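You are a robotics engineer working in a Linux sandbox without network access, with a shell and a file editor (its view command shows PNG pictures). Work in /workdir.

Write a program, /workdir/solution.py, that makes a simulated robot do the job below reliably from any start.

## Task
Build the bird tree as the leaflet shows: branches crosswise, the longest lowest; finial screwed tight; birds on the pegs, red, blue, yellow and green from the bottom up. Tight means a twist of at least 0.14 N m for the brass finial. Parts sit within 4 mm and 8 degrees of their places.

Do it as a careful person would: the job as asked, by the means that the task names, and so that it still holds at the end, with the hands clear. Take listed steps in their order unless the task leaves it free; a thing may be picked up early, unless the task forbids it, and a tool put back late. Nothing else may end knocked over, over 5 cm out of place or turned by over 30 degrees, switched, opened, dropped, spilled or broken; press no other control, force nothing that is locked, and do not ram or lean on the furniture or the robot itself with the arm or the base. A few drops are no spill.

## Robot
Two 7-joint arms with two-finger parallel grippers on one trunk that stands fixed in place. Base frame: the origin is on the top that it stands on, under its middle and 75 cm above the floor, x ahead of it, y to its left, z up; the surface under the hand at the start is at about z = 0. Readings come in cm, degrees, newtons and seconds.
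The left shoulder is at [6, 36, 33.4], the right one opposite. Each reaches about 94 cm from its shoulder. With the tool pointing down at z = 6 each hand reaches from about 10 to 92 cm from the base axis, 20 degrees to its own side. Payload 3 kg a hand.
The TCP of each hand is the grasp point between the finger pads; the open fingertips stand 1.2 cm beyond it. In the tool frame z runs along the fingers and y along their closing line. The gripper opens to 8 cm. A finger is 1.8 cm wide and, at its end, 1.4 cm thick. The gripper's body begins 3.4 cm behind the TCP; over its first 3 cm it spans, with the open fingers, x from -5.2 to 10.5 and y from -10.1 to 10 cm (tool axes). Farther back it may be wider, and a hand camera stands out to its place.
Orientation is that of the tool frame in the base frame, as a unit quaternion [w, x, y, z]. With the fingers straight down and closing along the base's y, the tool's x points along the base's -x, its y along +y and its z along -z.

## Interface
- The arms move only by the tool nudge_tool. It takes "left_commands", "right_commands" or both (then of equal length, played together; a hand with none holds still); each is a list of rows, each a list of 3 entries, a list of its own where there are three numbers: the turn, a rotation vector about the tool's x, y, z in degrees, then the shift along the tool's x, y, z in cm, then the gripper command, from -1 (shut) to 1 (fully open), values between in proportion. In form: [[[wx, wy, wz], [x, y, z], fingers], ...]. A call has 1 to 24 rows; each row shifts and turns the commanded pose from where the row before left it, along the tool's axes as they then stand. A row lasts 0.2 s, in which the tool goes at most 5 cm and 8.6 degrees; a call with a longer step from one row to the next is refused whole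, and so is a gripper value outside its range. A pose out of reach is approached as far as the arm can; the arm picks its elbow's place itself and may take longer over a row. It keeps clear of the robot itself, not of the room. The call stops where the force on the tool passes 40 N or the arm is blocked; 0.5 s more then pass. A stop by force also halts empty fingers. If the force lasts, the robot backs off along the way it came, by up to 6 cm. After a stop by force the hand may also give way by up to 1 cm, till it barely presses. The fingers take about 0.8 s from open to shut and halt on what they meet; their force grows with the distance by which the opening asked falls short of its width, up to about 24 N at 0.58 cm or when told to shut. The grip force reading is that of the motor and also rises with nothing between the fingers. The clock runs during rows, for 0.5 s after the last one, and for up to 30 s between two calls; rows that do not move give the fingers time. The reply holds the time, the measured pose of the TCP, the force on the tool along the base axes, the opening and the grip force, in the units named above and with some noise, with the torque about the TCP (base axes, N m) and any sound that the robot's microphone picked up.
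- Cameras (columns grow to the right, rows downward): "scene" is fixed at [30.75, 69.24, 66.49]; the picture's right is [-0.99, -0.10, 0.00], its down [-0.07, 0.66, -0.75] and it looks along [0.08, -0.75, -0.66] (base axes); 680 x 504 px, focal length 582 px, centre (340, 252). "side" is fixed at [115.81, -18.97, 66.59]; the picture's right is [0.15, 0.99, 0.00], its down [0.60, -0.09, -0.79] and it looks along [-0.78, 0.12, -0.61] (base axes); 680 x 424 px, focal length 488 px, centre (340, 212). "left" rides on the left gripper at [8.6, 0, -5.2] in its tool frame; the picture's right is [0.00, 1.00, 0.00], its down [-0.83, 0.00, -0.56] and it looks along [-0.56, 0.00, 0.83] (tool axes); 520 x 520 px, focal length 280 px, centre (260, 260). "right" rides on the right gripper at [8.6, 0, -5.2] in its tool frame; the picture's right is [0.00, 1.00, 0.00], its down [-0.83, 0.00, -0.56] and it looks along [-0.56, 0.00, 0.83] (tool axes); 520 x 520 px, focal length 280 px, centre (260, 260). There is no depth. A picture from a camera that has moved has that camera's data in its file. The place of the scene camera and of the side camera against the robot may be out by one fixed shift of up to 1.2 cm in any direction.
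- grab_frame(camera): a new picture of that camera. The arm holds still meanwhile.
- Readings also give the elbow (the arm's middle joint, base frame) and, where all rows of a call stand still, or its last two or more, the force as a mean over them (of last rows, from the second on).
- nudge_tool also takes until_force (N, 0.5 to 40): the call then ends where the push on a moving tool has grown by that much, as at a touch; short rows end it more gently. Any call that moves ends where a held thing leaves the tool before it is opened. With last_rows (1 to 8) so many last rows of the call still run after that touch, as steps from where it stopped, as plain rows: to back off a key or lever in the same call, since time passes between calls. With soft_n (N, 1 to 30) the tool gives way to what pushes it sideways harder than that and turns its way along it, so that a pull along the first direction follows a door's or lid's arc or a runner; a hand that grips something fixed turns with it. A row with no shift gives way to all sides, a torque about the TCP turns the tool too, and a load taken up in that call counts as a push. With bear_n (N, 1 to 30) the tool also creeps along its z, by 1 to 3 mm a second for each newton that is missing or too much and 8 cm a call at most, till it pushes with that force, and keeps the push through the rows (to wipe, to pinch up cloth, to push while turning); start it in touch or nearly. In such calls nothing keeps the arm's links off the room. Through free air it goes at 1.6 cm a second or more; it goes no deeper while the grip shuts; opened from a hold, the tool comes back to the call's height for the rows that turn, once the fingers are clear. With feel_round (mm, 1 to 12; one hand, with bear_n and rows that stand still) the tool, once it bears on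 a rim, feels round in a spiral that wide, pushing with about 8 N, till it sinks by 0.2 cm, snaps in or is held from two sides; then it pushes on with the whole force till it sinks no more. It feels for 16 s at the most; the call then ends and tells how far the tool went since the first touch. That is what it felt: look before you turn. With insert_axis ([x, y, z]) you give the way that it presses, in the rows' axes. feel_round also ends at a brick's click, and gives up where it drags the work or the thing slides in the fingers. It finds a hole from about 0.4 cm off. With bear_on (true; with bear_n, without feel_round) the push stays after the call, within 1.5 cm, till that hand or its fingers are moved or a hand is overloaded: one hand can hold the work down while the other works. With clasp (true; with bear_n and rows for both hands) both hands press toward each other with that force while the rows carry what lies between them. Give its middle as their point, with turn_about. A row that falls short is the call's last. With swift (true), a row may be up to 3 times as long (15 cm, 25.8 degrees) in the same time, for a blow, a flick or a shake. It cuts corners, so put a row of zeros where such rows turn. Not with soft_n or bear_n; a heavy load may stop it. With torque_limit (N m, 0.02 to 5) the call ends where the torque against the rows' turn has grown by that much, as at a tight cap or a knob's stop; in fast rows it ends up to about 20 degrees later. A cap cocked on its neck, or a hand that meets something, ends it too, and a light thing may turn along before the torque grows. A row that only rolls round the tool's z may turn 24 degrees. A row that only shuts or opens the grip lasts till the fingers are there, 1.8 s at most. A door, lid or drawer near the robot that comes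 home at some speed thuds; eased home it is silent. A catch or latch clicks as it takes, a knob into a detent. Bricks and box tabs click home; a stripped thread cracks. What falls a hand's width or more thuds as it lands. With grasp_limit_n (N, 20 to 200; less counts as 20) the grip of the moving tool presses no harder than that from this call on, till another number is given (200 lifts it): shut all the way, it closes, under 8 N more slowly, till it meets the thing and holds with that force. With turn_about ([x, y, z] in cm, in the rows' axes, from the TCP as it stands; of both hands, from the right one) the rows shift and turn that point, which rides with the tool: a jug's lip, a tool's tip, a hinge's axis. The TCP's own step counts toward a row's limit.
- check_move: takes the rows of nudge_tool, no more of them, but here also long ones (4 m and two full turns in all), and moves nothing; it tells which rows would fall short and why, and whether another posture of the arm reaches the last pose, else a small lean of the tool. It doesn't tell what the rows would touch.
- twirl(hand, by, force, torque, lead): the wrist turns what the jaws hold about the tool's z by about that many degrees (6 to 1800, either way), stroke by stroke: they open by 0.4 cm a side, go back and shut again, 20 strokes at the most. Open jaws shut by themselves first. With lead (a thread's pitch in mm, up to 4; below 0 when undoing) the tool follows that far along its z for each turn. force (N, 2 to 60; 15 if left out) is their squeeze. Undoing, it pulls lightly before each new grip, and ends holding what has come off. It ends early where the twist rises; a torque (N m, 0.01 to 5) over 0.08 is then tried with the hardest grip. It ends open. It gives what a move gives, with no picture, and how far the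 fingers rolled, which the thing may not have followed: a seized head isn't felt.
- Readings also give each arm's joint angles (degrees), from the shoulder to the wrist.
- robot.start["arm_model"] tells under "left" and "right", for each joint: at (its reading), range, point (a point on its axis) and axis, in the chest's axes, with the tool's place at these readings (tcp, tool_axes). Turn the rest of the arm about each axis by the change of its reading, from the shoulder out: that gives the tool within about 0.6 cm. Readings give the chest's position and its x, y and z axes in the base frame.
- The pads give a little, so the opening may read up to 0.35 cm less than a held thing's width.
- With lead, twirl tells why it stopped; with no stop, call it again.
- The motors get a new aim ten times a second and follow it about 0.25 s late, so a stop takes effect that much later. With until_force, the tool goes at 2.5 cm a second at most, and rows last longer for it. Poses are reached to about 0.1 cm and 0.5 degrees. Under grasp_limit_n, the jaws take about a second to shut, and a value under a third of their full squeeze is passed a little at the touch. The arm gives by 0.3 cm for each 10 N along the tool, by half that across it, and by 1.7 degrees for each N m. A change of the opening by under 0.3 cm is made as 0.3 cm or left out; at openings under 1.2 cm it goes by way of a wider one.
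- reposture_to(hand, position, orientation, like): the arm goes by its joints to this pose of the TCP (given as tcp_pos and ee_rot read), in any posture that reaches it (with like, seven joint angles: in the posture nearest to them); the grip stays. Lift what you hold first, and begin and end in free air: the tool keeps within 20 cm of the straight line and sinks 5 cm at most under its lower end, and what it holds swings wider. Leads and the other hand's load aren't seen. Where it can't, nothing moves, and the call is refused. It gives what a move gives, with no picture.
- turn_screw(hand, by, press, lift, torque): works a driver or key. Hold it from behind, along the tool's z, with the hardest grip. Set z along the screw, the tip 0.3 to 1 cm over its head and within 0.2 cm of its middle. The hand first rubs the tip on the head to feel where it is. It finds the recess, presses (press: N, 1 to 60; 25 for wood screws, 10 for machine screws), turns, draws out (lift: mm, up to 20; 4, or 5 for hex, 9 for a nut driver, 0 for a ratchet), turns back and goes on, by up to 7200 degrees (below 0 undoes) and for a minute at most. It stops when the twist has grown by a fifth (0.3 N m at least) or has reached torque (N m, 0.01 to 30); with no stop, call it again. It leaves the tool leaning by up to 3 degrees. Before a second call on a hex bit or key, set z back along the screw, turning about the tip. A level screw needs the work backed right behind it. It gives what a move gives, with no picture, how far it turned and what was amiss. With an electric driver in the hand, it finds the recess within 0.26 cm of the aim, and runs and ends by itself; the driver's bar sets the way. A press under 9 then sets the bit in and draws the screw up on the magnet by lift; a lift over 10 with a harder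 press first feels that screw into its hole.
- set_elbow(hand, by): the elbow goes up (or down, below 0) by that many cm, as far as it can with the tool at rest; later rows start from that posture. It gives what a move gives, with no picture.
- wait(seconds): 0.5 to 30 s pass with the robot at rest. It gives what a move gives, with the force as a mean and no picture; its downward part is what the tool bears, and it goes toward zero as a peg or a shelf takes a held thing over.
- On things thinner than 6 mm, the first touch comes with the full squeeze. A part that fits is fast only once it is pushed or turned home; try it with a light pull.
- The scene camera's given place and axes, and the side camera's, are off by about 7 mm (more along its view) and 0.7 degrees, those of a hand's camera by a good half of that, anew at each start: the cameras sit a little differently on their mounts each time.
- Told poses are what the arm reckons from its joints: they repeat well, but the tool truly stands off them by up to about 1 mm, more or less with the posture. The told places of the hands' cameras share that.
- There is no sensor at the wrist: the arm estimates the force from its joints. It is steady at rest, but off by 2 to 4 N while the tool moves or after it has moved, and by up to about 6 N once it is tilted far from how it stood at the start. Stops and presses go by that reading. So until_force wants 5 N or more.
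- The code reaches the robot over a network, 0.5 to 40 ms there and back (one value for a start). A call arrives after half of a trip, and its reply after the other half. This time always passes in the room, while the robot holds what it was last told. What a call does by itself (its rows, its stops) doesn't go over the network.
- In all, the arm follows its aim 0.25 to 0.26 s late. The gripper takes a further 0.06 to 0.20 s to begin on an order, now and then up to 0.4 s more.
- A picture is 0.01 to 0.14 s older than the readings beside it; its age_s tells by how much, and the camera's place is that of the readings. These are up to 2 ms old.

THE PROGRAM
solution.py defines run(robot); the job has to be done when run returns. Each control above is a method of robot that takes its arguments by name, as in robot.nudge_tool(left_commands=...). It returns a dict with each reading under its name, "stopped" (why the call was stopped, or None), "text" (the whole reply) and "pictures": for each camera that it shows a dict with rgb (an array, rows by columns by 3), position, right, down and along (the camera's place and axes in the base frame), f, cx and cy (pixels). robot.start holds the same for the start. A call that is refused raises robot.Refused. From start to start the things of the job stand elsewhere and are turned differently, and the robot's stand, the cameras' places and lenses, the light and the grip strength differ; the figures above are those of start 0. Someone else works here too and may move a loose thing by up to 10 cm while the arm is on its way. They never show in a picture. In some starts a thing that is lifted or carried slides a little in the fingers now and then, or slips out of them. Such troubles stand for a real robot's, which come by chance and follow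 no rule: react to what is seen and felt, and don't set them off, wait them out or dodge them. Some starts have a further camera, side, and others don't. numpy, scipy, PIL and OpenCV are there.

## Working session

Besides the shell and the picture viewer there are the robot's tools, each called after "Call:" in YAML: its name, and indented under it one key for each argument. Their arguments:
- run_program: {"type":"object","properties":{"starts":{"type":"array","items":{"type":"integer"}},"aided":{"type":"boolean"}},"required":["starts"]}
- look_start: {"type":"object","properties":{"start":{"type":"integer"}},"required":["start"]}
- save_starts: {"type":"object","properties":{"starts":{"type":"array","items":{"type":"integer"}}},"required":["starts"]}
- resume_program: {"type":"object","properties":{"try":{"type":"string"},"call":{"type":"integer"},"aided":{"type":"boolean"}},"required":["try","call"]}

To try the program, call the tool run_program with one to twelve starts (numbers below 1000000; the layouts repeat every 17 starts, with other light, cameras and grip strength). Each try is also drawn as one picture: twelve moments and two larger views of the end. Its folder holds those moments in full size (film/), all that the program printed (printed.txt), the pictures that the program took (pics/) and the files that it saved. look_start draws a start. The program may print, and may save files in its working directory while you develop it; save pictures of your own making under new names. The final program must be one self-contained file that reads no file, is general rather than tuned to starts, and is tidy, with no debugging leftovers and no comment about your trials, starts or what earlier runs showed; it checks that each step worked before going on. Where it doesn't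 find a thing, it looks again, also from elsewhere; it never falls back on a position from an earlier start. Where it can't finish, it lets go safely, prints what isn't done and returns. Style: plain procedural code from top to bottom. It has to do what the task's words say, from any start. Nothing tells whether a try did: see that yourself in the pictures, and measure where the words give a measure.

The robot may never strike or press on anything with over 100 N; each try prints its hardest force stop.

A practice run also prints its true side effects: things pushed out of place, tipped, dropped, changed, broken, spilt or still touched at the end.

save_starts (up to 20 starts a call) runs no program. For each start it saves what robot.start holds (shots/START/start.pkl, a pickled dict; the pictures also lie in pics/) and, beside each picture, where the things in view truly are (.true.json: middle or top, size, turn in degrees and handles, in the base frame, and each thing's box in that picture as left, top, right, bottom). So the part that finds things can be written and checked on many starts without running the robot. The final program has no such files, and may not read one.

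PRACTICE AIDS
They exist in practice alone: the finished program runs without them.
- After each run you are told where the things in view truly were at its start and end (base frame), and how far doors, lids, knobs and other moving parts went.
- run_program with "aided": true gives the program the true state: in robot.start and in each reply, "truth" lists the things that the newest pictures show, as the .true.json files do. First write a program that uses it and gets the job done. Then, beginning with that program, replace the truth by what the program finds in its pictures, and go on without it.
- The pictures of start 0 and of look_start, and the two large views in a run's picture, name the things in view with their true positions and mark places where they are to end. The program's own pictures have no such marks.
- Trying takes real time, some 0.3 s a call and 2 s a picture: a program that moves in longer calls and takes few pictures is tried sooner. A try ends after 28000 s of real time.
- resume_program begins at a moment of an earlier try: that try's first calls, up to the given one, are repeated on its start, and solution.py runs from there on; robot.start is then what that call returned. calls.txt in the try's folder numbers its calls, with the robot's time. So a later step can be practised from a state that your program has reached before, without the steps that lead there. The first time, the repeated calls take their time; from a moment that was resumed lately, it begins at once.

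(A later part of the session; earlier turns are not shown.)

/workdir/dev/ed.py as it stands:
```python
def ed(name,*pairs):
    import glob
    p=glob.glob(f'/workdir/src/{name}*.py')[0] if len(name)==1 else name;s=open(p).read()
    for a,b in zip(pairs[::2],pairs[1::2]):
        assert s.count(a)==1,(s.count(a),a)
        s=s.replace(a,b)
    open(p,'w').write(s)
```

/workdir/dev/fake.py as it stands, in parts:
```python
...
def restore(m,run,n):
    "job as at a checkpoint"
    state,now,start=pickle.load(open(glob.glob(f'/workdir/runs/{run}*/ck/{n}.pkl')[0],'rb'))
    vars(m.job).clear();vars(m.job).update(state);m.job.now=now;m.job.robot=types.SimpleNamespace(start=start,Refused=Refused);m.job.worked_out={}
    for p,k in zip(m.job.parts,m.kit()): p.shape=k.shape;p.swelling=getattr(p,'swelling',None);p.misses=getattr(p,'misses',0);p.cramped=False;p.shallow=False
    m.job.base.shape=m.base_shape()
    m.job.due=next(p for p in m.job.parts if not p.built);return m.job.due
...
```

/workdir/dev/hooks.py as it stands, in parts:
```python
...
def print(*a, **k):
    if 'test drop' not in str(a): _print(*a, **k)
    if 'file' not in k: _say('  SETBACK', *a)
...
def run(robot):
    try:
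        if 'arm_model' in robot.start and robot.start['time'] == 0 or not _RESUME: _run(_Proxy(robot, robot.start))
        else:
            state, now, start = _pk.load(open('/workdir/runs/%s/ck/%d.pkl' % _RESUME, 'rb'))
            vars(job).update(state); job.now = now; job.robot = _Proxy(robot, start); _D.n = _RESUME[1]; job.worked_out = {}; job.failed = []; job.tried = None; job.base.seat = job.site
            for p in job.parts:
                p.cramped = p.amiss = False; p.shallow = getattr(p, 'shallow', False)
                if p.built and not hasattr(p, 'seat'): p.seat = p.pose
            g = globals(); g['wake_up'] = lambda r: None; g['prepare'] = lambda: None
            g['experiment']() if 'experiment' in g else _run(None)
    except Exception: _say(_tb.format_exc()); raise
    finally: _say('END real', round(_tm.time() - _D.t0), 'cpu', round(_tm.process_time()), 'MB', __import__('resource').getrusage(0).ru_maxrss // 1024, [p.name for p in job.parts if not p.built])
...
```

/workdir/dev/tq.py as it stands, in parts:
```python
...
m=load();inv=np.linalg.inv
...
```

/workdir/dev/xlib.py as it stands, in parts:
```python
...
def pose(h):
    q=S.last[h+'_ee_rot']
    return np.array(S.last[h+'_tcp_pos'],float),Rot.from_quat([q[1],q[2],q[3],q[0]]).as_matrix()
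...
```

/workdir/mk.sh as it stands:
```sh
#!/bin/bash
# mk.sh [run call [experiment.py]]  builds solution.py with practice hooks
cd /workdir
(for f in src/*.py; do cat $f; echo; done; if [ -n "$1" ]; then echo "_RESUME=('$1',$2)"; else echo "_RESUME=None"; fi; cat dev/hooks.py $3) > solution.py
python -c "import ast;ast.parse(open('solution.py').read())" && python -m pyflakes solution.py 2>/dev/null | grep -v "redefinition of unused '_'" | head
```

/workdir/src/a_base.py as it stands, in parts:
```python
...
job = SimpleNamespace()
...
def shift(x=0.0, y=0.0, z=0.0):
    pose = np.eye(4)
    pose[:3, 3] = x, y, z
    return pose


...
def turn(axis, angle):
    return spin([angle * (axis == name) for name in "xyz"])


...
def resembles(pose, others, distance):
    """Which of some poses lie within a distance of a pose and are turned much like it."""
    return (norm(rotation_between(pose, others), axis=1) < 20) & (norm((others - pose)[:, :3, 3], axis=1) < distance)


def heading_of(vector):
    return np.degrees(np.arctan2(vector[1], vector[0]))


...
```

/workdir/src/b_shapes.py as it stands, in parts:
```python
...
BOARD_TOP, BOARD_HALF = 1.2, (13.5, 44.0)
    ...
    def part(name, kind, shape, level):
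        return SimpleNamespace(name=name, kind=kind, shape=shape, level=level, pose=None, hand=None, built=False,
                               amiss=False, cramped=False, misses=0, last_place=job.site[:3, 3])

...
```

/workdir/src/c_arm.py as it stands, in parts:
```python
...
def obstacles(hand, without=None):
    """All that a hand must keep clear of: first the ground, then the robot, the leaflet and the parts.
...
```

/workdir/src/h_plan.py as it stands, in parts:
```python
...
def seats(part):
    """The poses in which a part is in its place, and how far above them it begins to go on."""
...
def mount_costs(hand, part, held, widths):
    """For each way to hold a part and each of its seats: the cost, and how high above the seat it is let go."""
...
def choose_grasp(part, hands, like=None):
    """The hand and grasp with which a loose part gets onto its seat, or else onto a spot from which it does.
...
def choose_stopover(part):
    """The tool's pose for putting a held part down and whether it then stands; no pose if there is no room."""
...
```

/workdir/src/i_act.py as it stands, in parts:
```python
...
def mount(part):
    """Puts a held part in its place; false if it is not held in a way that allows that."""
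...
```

```bash
cd /workdir/runs; awk '/=== 12 cm/{f=1} /=== finial/{f=0} f' 051_start153/log.txt | cut -c1-170; echo; awk '/=== 12 cm/{f=1} /=== finial/{f=0} f' 051_start163/log.txt | cut -c1-170; echo; awk '/=== first green/{f=1} f' 051_start156/log.txt | grep -v "in hand\|grasp\|refit" | cut -c1-150; grep -l "leant\|REFUSED\|struck" 051_*/log.txt
```

```text
[357 502s] === 12 cm branch [15.59 -7.16  0.03] lean 1 real 885
[357 502s]   grasp left w0.4 g6.4 (16.2 -2.3 2.6 h-52 t1 r0) [2s]
[364 514s]   refit 12 cm branch q0.69/0.69 moved [-0.07 -0.02  0.02] rot 2 
[364 514s]   no grasp
[364 514s]   SETBACK 12 cm branch: it lies otherwise than it did
[365 516s]   grasp left w0.4 g5.0 (16.1 -2.2 2.6 h-7 t-1 r0) [1s]
[372 522s]   refit 12 cm branch q0.71/0.71 moved [ 0.01 -0.08 -0.27] rot 4 
[372 522s]   no grasp
[372 522s]   SETBACK 12 cm branch: it lies otherwise than it did
[372 522s]   grasp right w0.4 g5.0 (14.9 -12.1 2.2 h173 t-2 r1) [1s]
[380 535s]   refit 12 cm branch q0.71/0.71 moved [0.09 0.13 0.27] rot 2 
[380 535s]   no grasp
[380 535s]   SETBACK 12 cm branch: it lies otherwise than it did
[380 535s]   grasp left w0.4 g5.0 (16.3 -2.3 2.6 h-7 t1 r0) [1s]
[389 547s]   refit 12 cm branch q0.70/0.70 moved [-0.1  -0.13  0.03] rot 2 
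[389 547s]   grasp left w0.4 g5.0 (16.2 -2.3 2.7 h-7 t3 r-0) [1s]
[391 552s]   feel (16.2 -2.3 2.7 h-7 t3 r-0) short 0.00 off [ 0.06 -0.01  0.  ] F [-1.1, 1.1, 0.1] w2.19
[394 554s]   in hand q0.70 w0.25 d[-0.02 -0.08  0.24] r[ 0.11  4.17 -0.15] 
[394 554s]   mount
[394 554s]   seat (-4.6 0.2 22.5 h91 t4 r-1) drop 0.0
[401 561s]   in hand q0.43 w0.25 d[0.01 0.   0.06] r[ 0.03 -1.27 -0.36] 
[401 561s]   mate q0.58 d[-0.08  0.    0.13] r[-0.35 -0.27 -0.37] 
[401 561s]   seat (-4.7 0.2 22.7 h91 t3 r-0) drop 0.0
[405 569s]   feel (-4.7 0.2 22.9 h91 t3 r-0) short 0.00 off [-0.07 -0.01  0.02] F [0.4, -0.9, 1.1] w0.3
[406 569s]   in hand q0.24 w0.3 d[-0.45 -0.07  0.14] r[1.8  0.51 4.65] 
[407 571s]   feel (-4.7 0.2 22.7 h91 t3 r-0) short 0.00 off [-0.06  0.02 -0.04] F [0.2, 1.3, 2.0] w0.32
[408 571s]    ! nudge_tool  ['heard: thud']
[420 583s]   mate q0.52 d[ 0.09  0.03 -0.13] r[ 0.25  0.25 -0.42] 
[420 583s]   seated False tw175.8 q0.20 d[-0.15 -0.12 -0.19] r[-1.25 -0.87 -4.74] 
[425 590s]   mate q0.54 d[ 0.01  0.08 -0.01] r[-0.24  0.04 -0.1 ] 
[425 590s]   seated False tw179.9 q0.21 d[-0.12  0.38 -0.65] r[-1.05 -1.8  -0.61] 
[430 597s]   mate q0.60 d[-0.01 -0.04 -0.02] r[ 0.05 -0.01  0.05] 
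[430 597s]   seated False tw-178.0 q0.15 d[-0.36  0.04 -0.27] r[-1.05 -1.08  1.43] 
[436 607s]   mate q0.65 d[-0.03 -0.    0.03] r[ 0.13  0.01 -0.01] 
[436 607s]   seated False tw-176.2 q0.16 d[ 0.15 -0.28 -0.38] r[-0.5  -3.37  3.26] 
[439 610s]   mate q0.65 d[ 0.01 -0.04  0.01] r[-0.01  0.01  0.2 ] 
[439 610s]   seated False tw-179.3 q0.18 d[ 0.36 -0.33  0.17] r[-1.76  2.56  0.04] 
[439 610s]   SETBACK 12 cm branch: it is not seen in its place
[439 610s]   search
[464 639s]   find [('12 cm branch', '[-7.74 11.32  2.6 ] ')] [0.72, 0.71, 0.33, 0.28] [9s]
[464 639s]   search done None 
[464 639s]   grasp right w1.0 g8.7 (-5.7 15.4 4.1 h-110 t-20 r1) [7s]
[473 655s]   refit 12 cm branch q0.72/0.72 moved [ 0.05 -0.01  0.  ] rot 1 
[473 655s]   grasp right w1.0 g8.7 (-5.7 15.3 4.2 h-110 t-20 r1) [0s]
[475 660s]   feel (-5.7 15.3 4.2 h-110 t-20 r1) short 0.00 off [-0.08  0.04  0.03] F [-0.7, 0.6, -0.2] w2.83
[478 663s]   in hand q0.52 w0.93 d[-0.14 -0.05 -0.2 ] r[1.98 0.55 0.95] 
[478 663s]   mount
[478 663s]   seat (4.5 1.6 20.1 h-153 t-45 r-88) drop 0.0
[486 671s]   in hand q0.56 w0.93 d[0.09 0.05 0.17] r[-1.9  -1.94 -1.02] 
[486 671s]   mate q0.47 d[-0.08  0.08  0.15] r[-0.16 -0.16 -0.14] 
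[486 671s]   seat (4.7 1.7 20.3 h-63 t-137 r-89) drop 0.0
[490 675s]    ! nudge_tool stopped in row 12 (right hand): the force on the tool changed by as much as was asked; the commanded pose now  
[490 678s]   feel (4.7 1.7 20.5 h-63 t-137 r-89) short 0.76 off [0.01 0.03 0.76] F [-0.9, 0.7, 0.5] w0.93
[493 684s]   feel (4.8 1.7 20.5 h-63 t-137 r-89) short 0.00 off [-0.   -0.01  0.04] F [1.1, -0.1, 0.1] w0.93
[494 684s]   in hand q0.58 w0.93 d[ 0.   -0.06 -0.  ] r[ 0.76 -0.08 -0.43] 
[495 685s]   feel (4.8 1.7 20.3 h-63 t-137 r-89) short 0.00 off [ 0.02 -0.01 -0.04] F [-1.5, -0.5, 1.0] w0.93
[505 695s]   mate q0.66 d[ 0.12 -0.01 -0.01] r[-0.14  0.31  0.37] 
[505 695s]   seated True tw-1.0 q0.65 d[-0.06 -0.01 -0.1 ] r[-0.67 -1.32 -2.41] 

[393 556s] === 12 cm branch [ 14.22 -28.11   1.39] lean 91 real 1012
[393 556s]   grasp right w1.0 g3.4 (14.9 -24.9 2.6 h-90 t-20 r10) [1s]
[399 564s]   refit 12 cm branch q0.70/0.70 moved [-0.02 -0.01 -0.  ] rot 0 
[399 564s]   grasp right w1.0 g3.4 (14.9 -24.9 2.6 h-91 t-10 r9) [1s]
[401 569s]   feel (14.9 -24.9 2.6 h-91 t-10 r9) short 0.00 off [ 0.    0.   -0.03] F [-0.2, 0.3, -0.8] w2.77
[403 570s]    ! nudge_tool stopped in row 3 (right hand): the held thing left the tool; the commanded pose is now the measured one 
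[403 571s]   SETBACK 12 cm branch: stopped in row 3 (right hand): the held thing left the tool; the commanded pose is now the measured one
[404 572s]   search
[412 578s]   find [('12 cm branch', '[ 13.65 -26.72   0.98] ')] [0.77, 0.77, 0.39, 0.39] [12s]
[412 578s]   search done None 
[412 578s]   grasp right w1.8 g1.9 (14.5 -29.9 2.5 h-91 t-1 r26) [1s]
[418 592s]   refit 12 cm branch q0.76/0.76 moved [-0.02  0.05 -0.01] rot 0 
[418 592s]   refit 12 cm branch q0.75/0.75 moved [-0.    0.01  0.01] rot 0 
[418 592s]   grasp right w1.8 g1.9 (14.4 -29.8 2.5 h-91 t-1 r26) [1s]
[420 597s]   feel (14.4 -29.8 2.5 h-91 t-1 r26) short 0.00 off [0.04 0.01 0.03] F [0.8, 0.4, 0.7] w2.71
[422 598s]    ! nudge_tool stopped in row 4 (right hand): the held thing left the tool; the commanded pose is now the measured one 
[422 599s]   SETBACK 12 cm branch: stopped in row 4 (right hand): the held thing left the tool; the commanded pose is now the measured one
[423 600s]   search
[431 606s]   find [('12 cm branch', '[ 13.7  -26.99   0.96] ')] [0.78, 0.78, 0.37, 0.36] [8s]
[431 606s]   search done None 
[431 606s]   grasp right w1.8 g1.6 (14.2 -23.8 2.4 h-85 t-6 r22) [1s]
[436 618s]   refit 12 cm branch q0.77/0.77 moved [-0.03  0.01 -0.01] rot 1 
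[436 618s]   grasp right w1.8 g1.9 (14.2 -23.8 2.6 h-85 t-17 r22) [0s]
[439 624s]   feel (14.2 -23.8 2.6 h-85 t-17 r22) short 0.00 off [0.01 0.   0.01] F [1.6, 0.9, -2.1] w3.0
[441 626s]    ! nudge_tool stopped in row 3 (right hand): the held thing left the tool; the commanded pose is now the measured one 
[441 627s]   SETBACK 12 cm branch: stopped in row 3 (right hand): the held thing left the tool; the commanded pose is now the measured one
[442 628s]   search
[450 635s]   find [('12 cm branch', '[ 16.16 -26.39   1.52] ')] [0.72, 0.72, 0.39, 0.17] [7s]
[450 635s]   search done None 
[450 635s]   grasp right w1.8 g6.9 (16.1 -29.6 2.2 h90 t-0 r20) [3s]
[457 652s]   refit 12 cm branch q0.74/0.74 moved [ 0.01 -0.02  0.01] rot 2 
[457 652s]   grasp right w1.8 g6.9 (16.1 -29.6 2.3 h90 t-0 r18) [1s]
[459 658s]   feel (16.1 -29.6 2.3 h90 t-0 r18) short 0.00 off [-0.01  0.02  0.  ] F [1.3, -0.1, 0.8] w2.41
[462 660s]   in hand q0.78 w1.68 d[0.   0.01 0.12] r[-2.81  0.24 -0.09] 
[469 673s]   in hand q0.64 w1.68 d[ 0.04 -0.   -0.03] r[-0.3  -0.07  0.07] 
[471 677s]   feel (-1.1 20.0 44.6 h-25 t-180 r-70) short 0.00 off [ 0.06  0.01 -0.  ] F [0.2, 1.1, -1.2] w4.52
[476 684s]   in hand q0.67 w1.72 d[-0.02  0.04  0.02] r[-0.43  0.4  -0.33] 
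[476 684s]   put_down
[476 684s]   SETBACK 12 cm branch: there is no room to put it down
[476 684s]   mount
[476 684s]   seat (-4.3 -0.1 21.1 h-179 t-0 r-0) drop 0.0
[483 691s]   in hand q0.64 w1.72 d[ 0.01 -0.01  0.01] r[0.68 0.   0.38] 
[483 691s]   mate q0.61 d[-0.01  0.05  0.04] r[-0.28 -0.05  0.97] 
[483 691s]   seat (-4.3 -0.0 21.1 h-179 t-0 r-0) drop 0.0
[487 699s]   feel (-4.3 -0.0 21.3 h-179 t-0 r-0) short 0.00 off [-0.01  0.01 -0.05] F [0.4, 0.4, -0.5] w1.72
[488 699s]   in hand q0.66 w1.72 d[-0.02 -0.01  0.02] r[ 0.12 -0.23 -0.18] 
[489 701s]   feel (-4.3 -0.0 21.1 h-179 t-0 r-0) short 0.00 off [ 0.02  0.02 -0.07] F [0.0, 1.3, 0.3] w1.72
[501 714s]   mate q0.71 d[-0.03  0.02 -0.04] r[-0.16 -0.23 -0.24] 
[501 714s]   seated True tw-178.8 q0.74 d[-0.02 -0.01 -0.11] r[-1.7   0.68  0.49] 

[669 1059s] === first green bird [-15.62  23.36   1.31] lean 93 real 2156
[680 1092s]   feel (-17.1 23.1 1.7 h-163 t-26 r0) short 0.00 off [-0.01  0.    0.04] F [-1.3, 0.9, 1.4] w5.3
[683 1094s]   mount
[683 1094s]   seat None
[683 1094s]   put_down
[686 1099s]   feel (-9.2 26.4 3.5 h-164 t-26 r0) short 0.00 off [-0.   -0.04  0.07] F [1.1, 2.2, 2.2] w3.3
[688 1102s]   put_down done None 
[701 1128s]   feel (-9.1 26.0 2.9 h-153 t4 r-0) short 0.00 off [-0.03  0.01 -0.07] F [-0.8, -0.9, 2.1] w4.51
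[704 1131s]   mount
[704 1131s]   seat None
[704 1131s]   put_down
[709 1139s]   feel (-9.3 26.5 3.8 h-92 t10 r-25) short 0.00 off [-0.02  0.04 -0.  ] F [1.2, -3.4, 0.4] w2.76
[711 1143s]   put_down done None 
[718 1153s]   find [('first green bird', '[-7.81 28.23  2.76] ')] [0.76, 0.33, 0.33] [3s]
[718 1153s]   SETBACK first green bird: it lies otherwise than it did
[726 1170s]   feel (-8.0 26.4 3.5 h-96 t3 r15) short 0.00 off [ 0.05  0.01 -0.03] F [0.5, -0.9, 0.4] w4.36
[729 1172s]   mount
[729 1172s]   seat (-5.3 0.9 22.6 h-89 t-88 r-6) drop 0.0
[736 1180s]   mate q0.62 d[-0.1  -0.2  -0.08] r[-0.46  0.24 -1.39] 
[736 1180s]   seat (-5.4 0.8 22.4 h-90 t-88 r-7) drop 0.0
[740 1186s]   feel (-5.4 0.8 22.5 h-90 t-88 r-7) short 0.00 off [ 0.03  0.06 -0.01] F [5.9, -5.3, 3.9] w3.3
[741 1186s]   sag 0.36
[749 1195s]   mate q0.57 d[-0.04  0.04  0.05] r[-0.24  4.55 -0.27] 
[749 1195s]   seated True tw-0.6 q0.63 d[0.13 0.02 0.11] r[ 1.   -1.03 -0.23] 
[749 1195s] === second green bird [16.66 26.34  0.  ] lean 0 real 2395
[757 1210s]   feel (16.5 26.3 1.4 h-169 t0 r0) short 0.00 off [-0.03  0.08 -0.04] F [1.4, -0.2, 2.9] w4.7
[760 1213s]   mount
[760 1213s]   seat (4.5 -0.3 22.6 h-179 t4 r0) drop 0.0
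[766 1219s]   mate q0.53 d[0.04 0.08 0.05] r[0.45 0.85 0.01] 
[766 1219s]   seat (4.6 -0.2 22.7 h-179 t5 r-1) drop 0.0
[770 1225s]   feel (4.5 -0.2 22.7 h-179 t5 r-1) short 0.00 off [-0.05  0.1   0.  ] F [1.8, -2.9, 2.4] w2.54
[771 1225s]   sag 0.15
[783 1240s]   mate q0.54 d[0.09 0.   0.07] r[ 0.27 -5.2   1.22] 
[783 1240s]   seated True tw-5.2 q0.62 d[-0.12 -0.05 -0.06] r[ 0.21 -0.59 -6.39] 
[783 1240s] === look over
[792 1250s]   mate q0.58 d[-0.01  0.03 -0.11] r[-0.18 -0.87 -0.23] 
[792 1250s]   seated True tw-0.4 q0.68 d[ 0.03 -0.03  0.09] r[-0.54 -1.13 -0.28] 
[804 1262s]   mate q0.65 d[0.02 0.   0.12] r[0.17 0.94 0.27] 
[804 1262s]   seated True tw0.4 q0.59 d[ 0.07 -0.15 -0.22] r[0.16 0.49 0.03] 
[811 1269s]   mate q0.55 d[-0.01 -0.03 -0.03] r[ 0.24 -0.15  0.  ] 
[811 1269s]   seated True tw0.7 q0.65 d[ 0.09 -0.02  0.04] r[ 1.19 -0.31  0.29] 
[821 1280s]   mate q0.57 d[-0.01  0.05  0.02] r[-0.26  0.2   0.02] 
[821 1280s]   seated True tw0.1 q0.64 d[-0.19  0.02 -0.03] r[ 0.19 -1.09  0.06] 
[829 1289s]   mate q0.51 d[-0.06  0.01  0.02] r[ 0.49 -0.43 -0.11] 
[829 1289s]   seated True tw0.3 q0.65 d[ 0.05 -0.1   0.1 ] r[ 0.96 -0.44 -0.4 ] 
[836 1296s]   mate q0.60 d[-0.03 -0.01  0.08] r[-0.15  0.48 -0.15] 
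[836 1296s]   seated True tw1.0 q0.66 d[0.   0.05 0.11] r[ 0.09 -0.48  1.1 ] 
[842 1302s]   mate q0.55 d[-0.12 -0.01 -0.06] r[-0.03 -0.31 -0.04] 
[842 1302s]   seated True tw-0.7 q0.62 d[ 0.15  0.03 -0.02] r[ 0.38 -1.01 -1.61] 
[851 1310s]   mate q0.57 d[ 0.06 -0.01  0.01] r[0.11 0.31 0.03] 
[851 1310s]   seated True tw-5.4 q0.63 d[-0.1  -0.05 -0.04] r[ 0.46 -0.26 -6.57] 
[853 1315s]   SETBACK The bird tree is built.
[853 1315s] END real 2561 cpu 241 MB 420 []
```

```bash
cd /workdir/dev; cat > e_162.py <<'EOF'
from ed import ed
ed('h','''    """For each resting pose on a spot, what it costs to get the part from there onto its seat."""''',
'''    """For each resting pose on a spot, what it costs to get the part from there onto its seat.

    A pose in which it has rested before has not got it there, and costs more.
    """''',
'''obstacles("left", part)[2:]) > 1.5, least, np.inf)
    return job.worked_out[key]''','''obstacles("left", part)[2:]) > 1.5, least, np.inf)
    return job.worked_out[key] + 4 * sum(resembles(pose, poses, 3) for pose in job.rested)''',
'''        room[tools[:, 2, 0] < -0.3] = -1  # A low camera judges the distance to the peg poorly.
''','''        room[tools[:, 2, 0] < -0.3] = -1  # A low camera judges the distance to the peg poorly.
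    room[widths < 0.5] = -1  # A branch that is held by a peg swings about it.
''')
ed('i','''        part.pose = shift(*part.pose[:2, 3], BOARD_TOP) @ turn("z", heading_of(part.pose[:, 0]))
''','''        part.pose = shift(*part.pose[:2, 3], BOARD_TOP) @ turn("z", heading_of(part.pose[:, 0]))
    job.rested.append(part.pose)
''',
'''        job.failed.append(job.tried)
''','''        job.failed, job.worked_out = job.failed + [job.tried], {}
''',
'''    """Works on a part till it is seen in its place."""
    job.due, job.worked_out, job.failed, troubled = part, {}, [], False
    for _ in range(22):
        try:''','''    """Works on a part till it is seen in its place; now and then it gives ways that have failed another chance."""
    job.due, job.rested, troubled = part, [], False
    for attempt in range(27):
        if attempt % 9 == 0:
            job.failed, job.worked_out = [], {}
        try:''',
'''            elif part.hand is not None and mount(part):''','''            if part.hand is not None and mount(part):''')
EOF
PYTHONPATH=. python e_162.py
sed -i "s/job.tried = None; job.base.seat/job.tried = None; job.rested = []; job.base.seat/" hooks.py
sed -i "s/m.job.worked_out={}$/m.job.worked_out={};m.job.rested=[]/" fake.py
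cat > t_162b.py <<'EOF'
from tq import *
p=restore(m,'051_start162',573);J=m.job
def desc(T):
    T=inv(J.site)@T
    return f"({T[0,3]:.1f} {T[1,3]:.1f} {T[2,3]:.1f} h{m.heading_of(np.cross(T[:3,1],[0,0,-1])):.0f} t{np.degrees(np.arctan2(-T[2,0],-T[2,2])):.0f})"
tool,up=m.choose_stopover(p);print(desc(tool),up)
P=tool@p.in_hand;p.hand=None;p.pose=m.shift(*P[:2,3],1.2)@m.turn('z',m.heading_of(P[:,0]));J.rested.append(p.pose)
h,g=m.choose_grasp(p,m.HANDS);print(h,g.width,desc(p.pose@g.taken),m.mount_costs(h,p,g.held[None],g.width[None])[0],desc(m.seats(p)[0][0]@g.held))
EOF
OMP_NUM_THREADS=1 python t_162b.py; grep -n "job.rested\|job.due" ../src/*.py
```

```text
(4.2 29.7 2.9 h112 t-30) True
right 3.5 (3.5 30.0 3.3 h67 t-45) [[1.15]] (-0.6 -10.3 11.1 h98 t-41)
../src/h_plan.py:141:    return [(0, side * STEP_ASIDE / (2 if job.due.cramped else 1), -back) for side in (-1, 1)]
../src/h_plan.py:282:        least = np.full(len(poses), DEAD_END if part is job.due else 0.0)
../src/h_plan.py:283:        for hand, grasps, cost in useful_grasps(part, spot, attitude) if part is job.due else []:
../src/h_plan.py:289:    return job.worked_out[key] + 4 * sum(resembles(pose, poses, 3) for pose in job.rested)
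../src/h_plan.py:329:    for spot, upright in [(None, None)] * (part is job.due) + stopovers(part):
../src/i_act.py:165:        roomy = not job.due.cramped and least_gap(tool[None] @ shift(*wider[side]), cloud, boxes)[0] > 0.9
../src/i_act.py:279:    job.rested.append(part.pose)
../src/i_act.py:532:    job.due, job.rested, troubled = part, [], False
```

```bash
cd /workdir; awk 'length>120{print FILENAME": "FNR}' src/*.py; ./mk.sh; rm -rf runs/00*/pics runs/01*/pics runs/02*/pics; df -h /workdir | tail -1
```

```text
/dev/vda        252G   26G   56G  32% /
```

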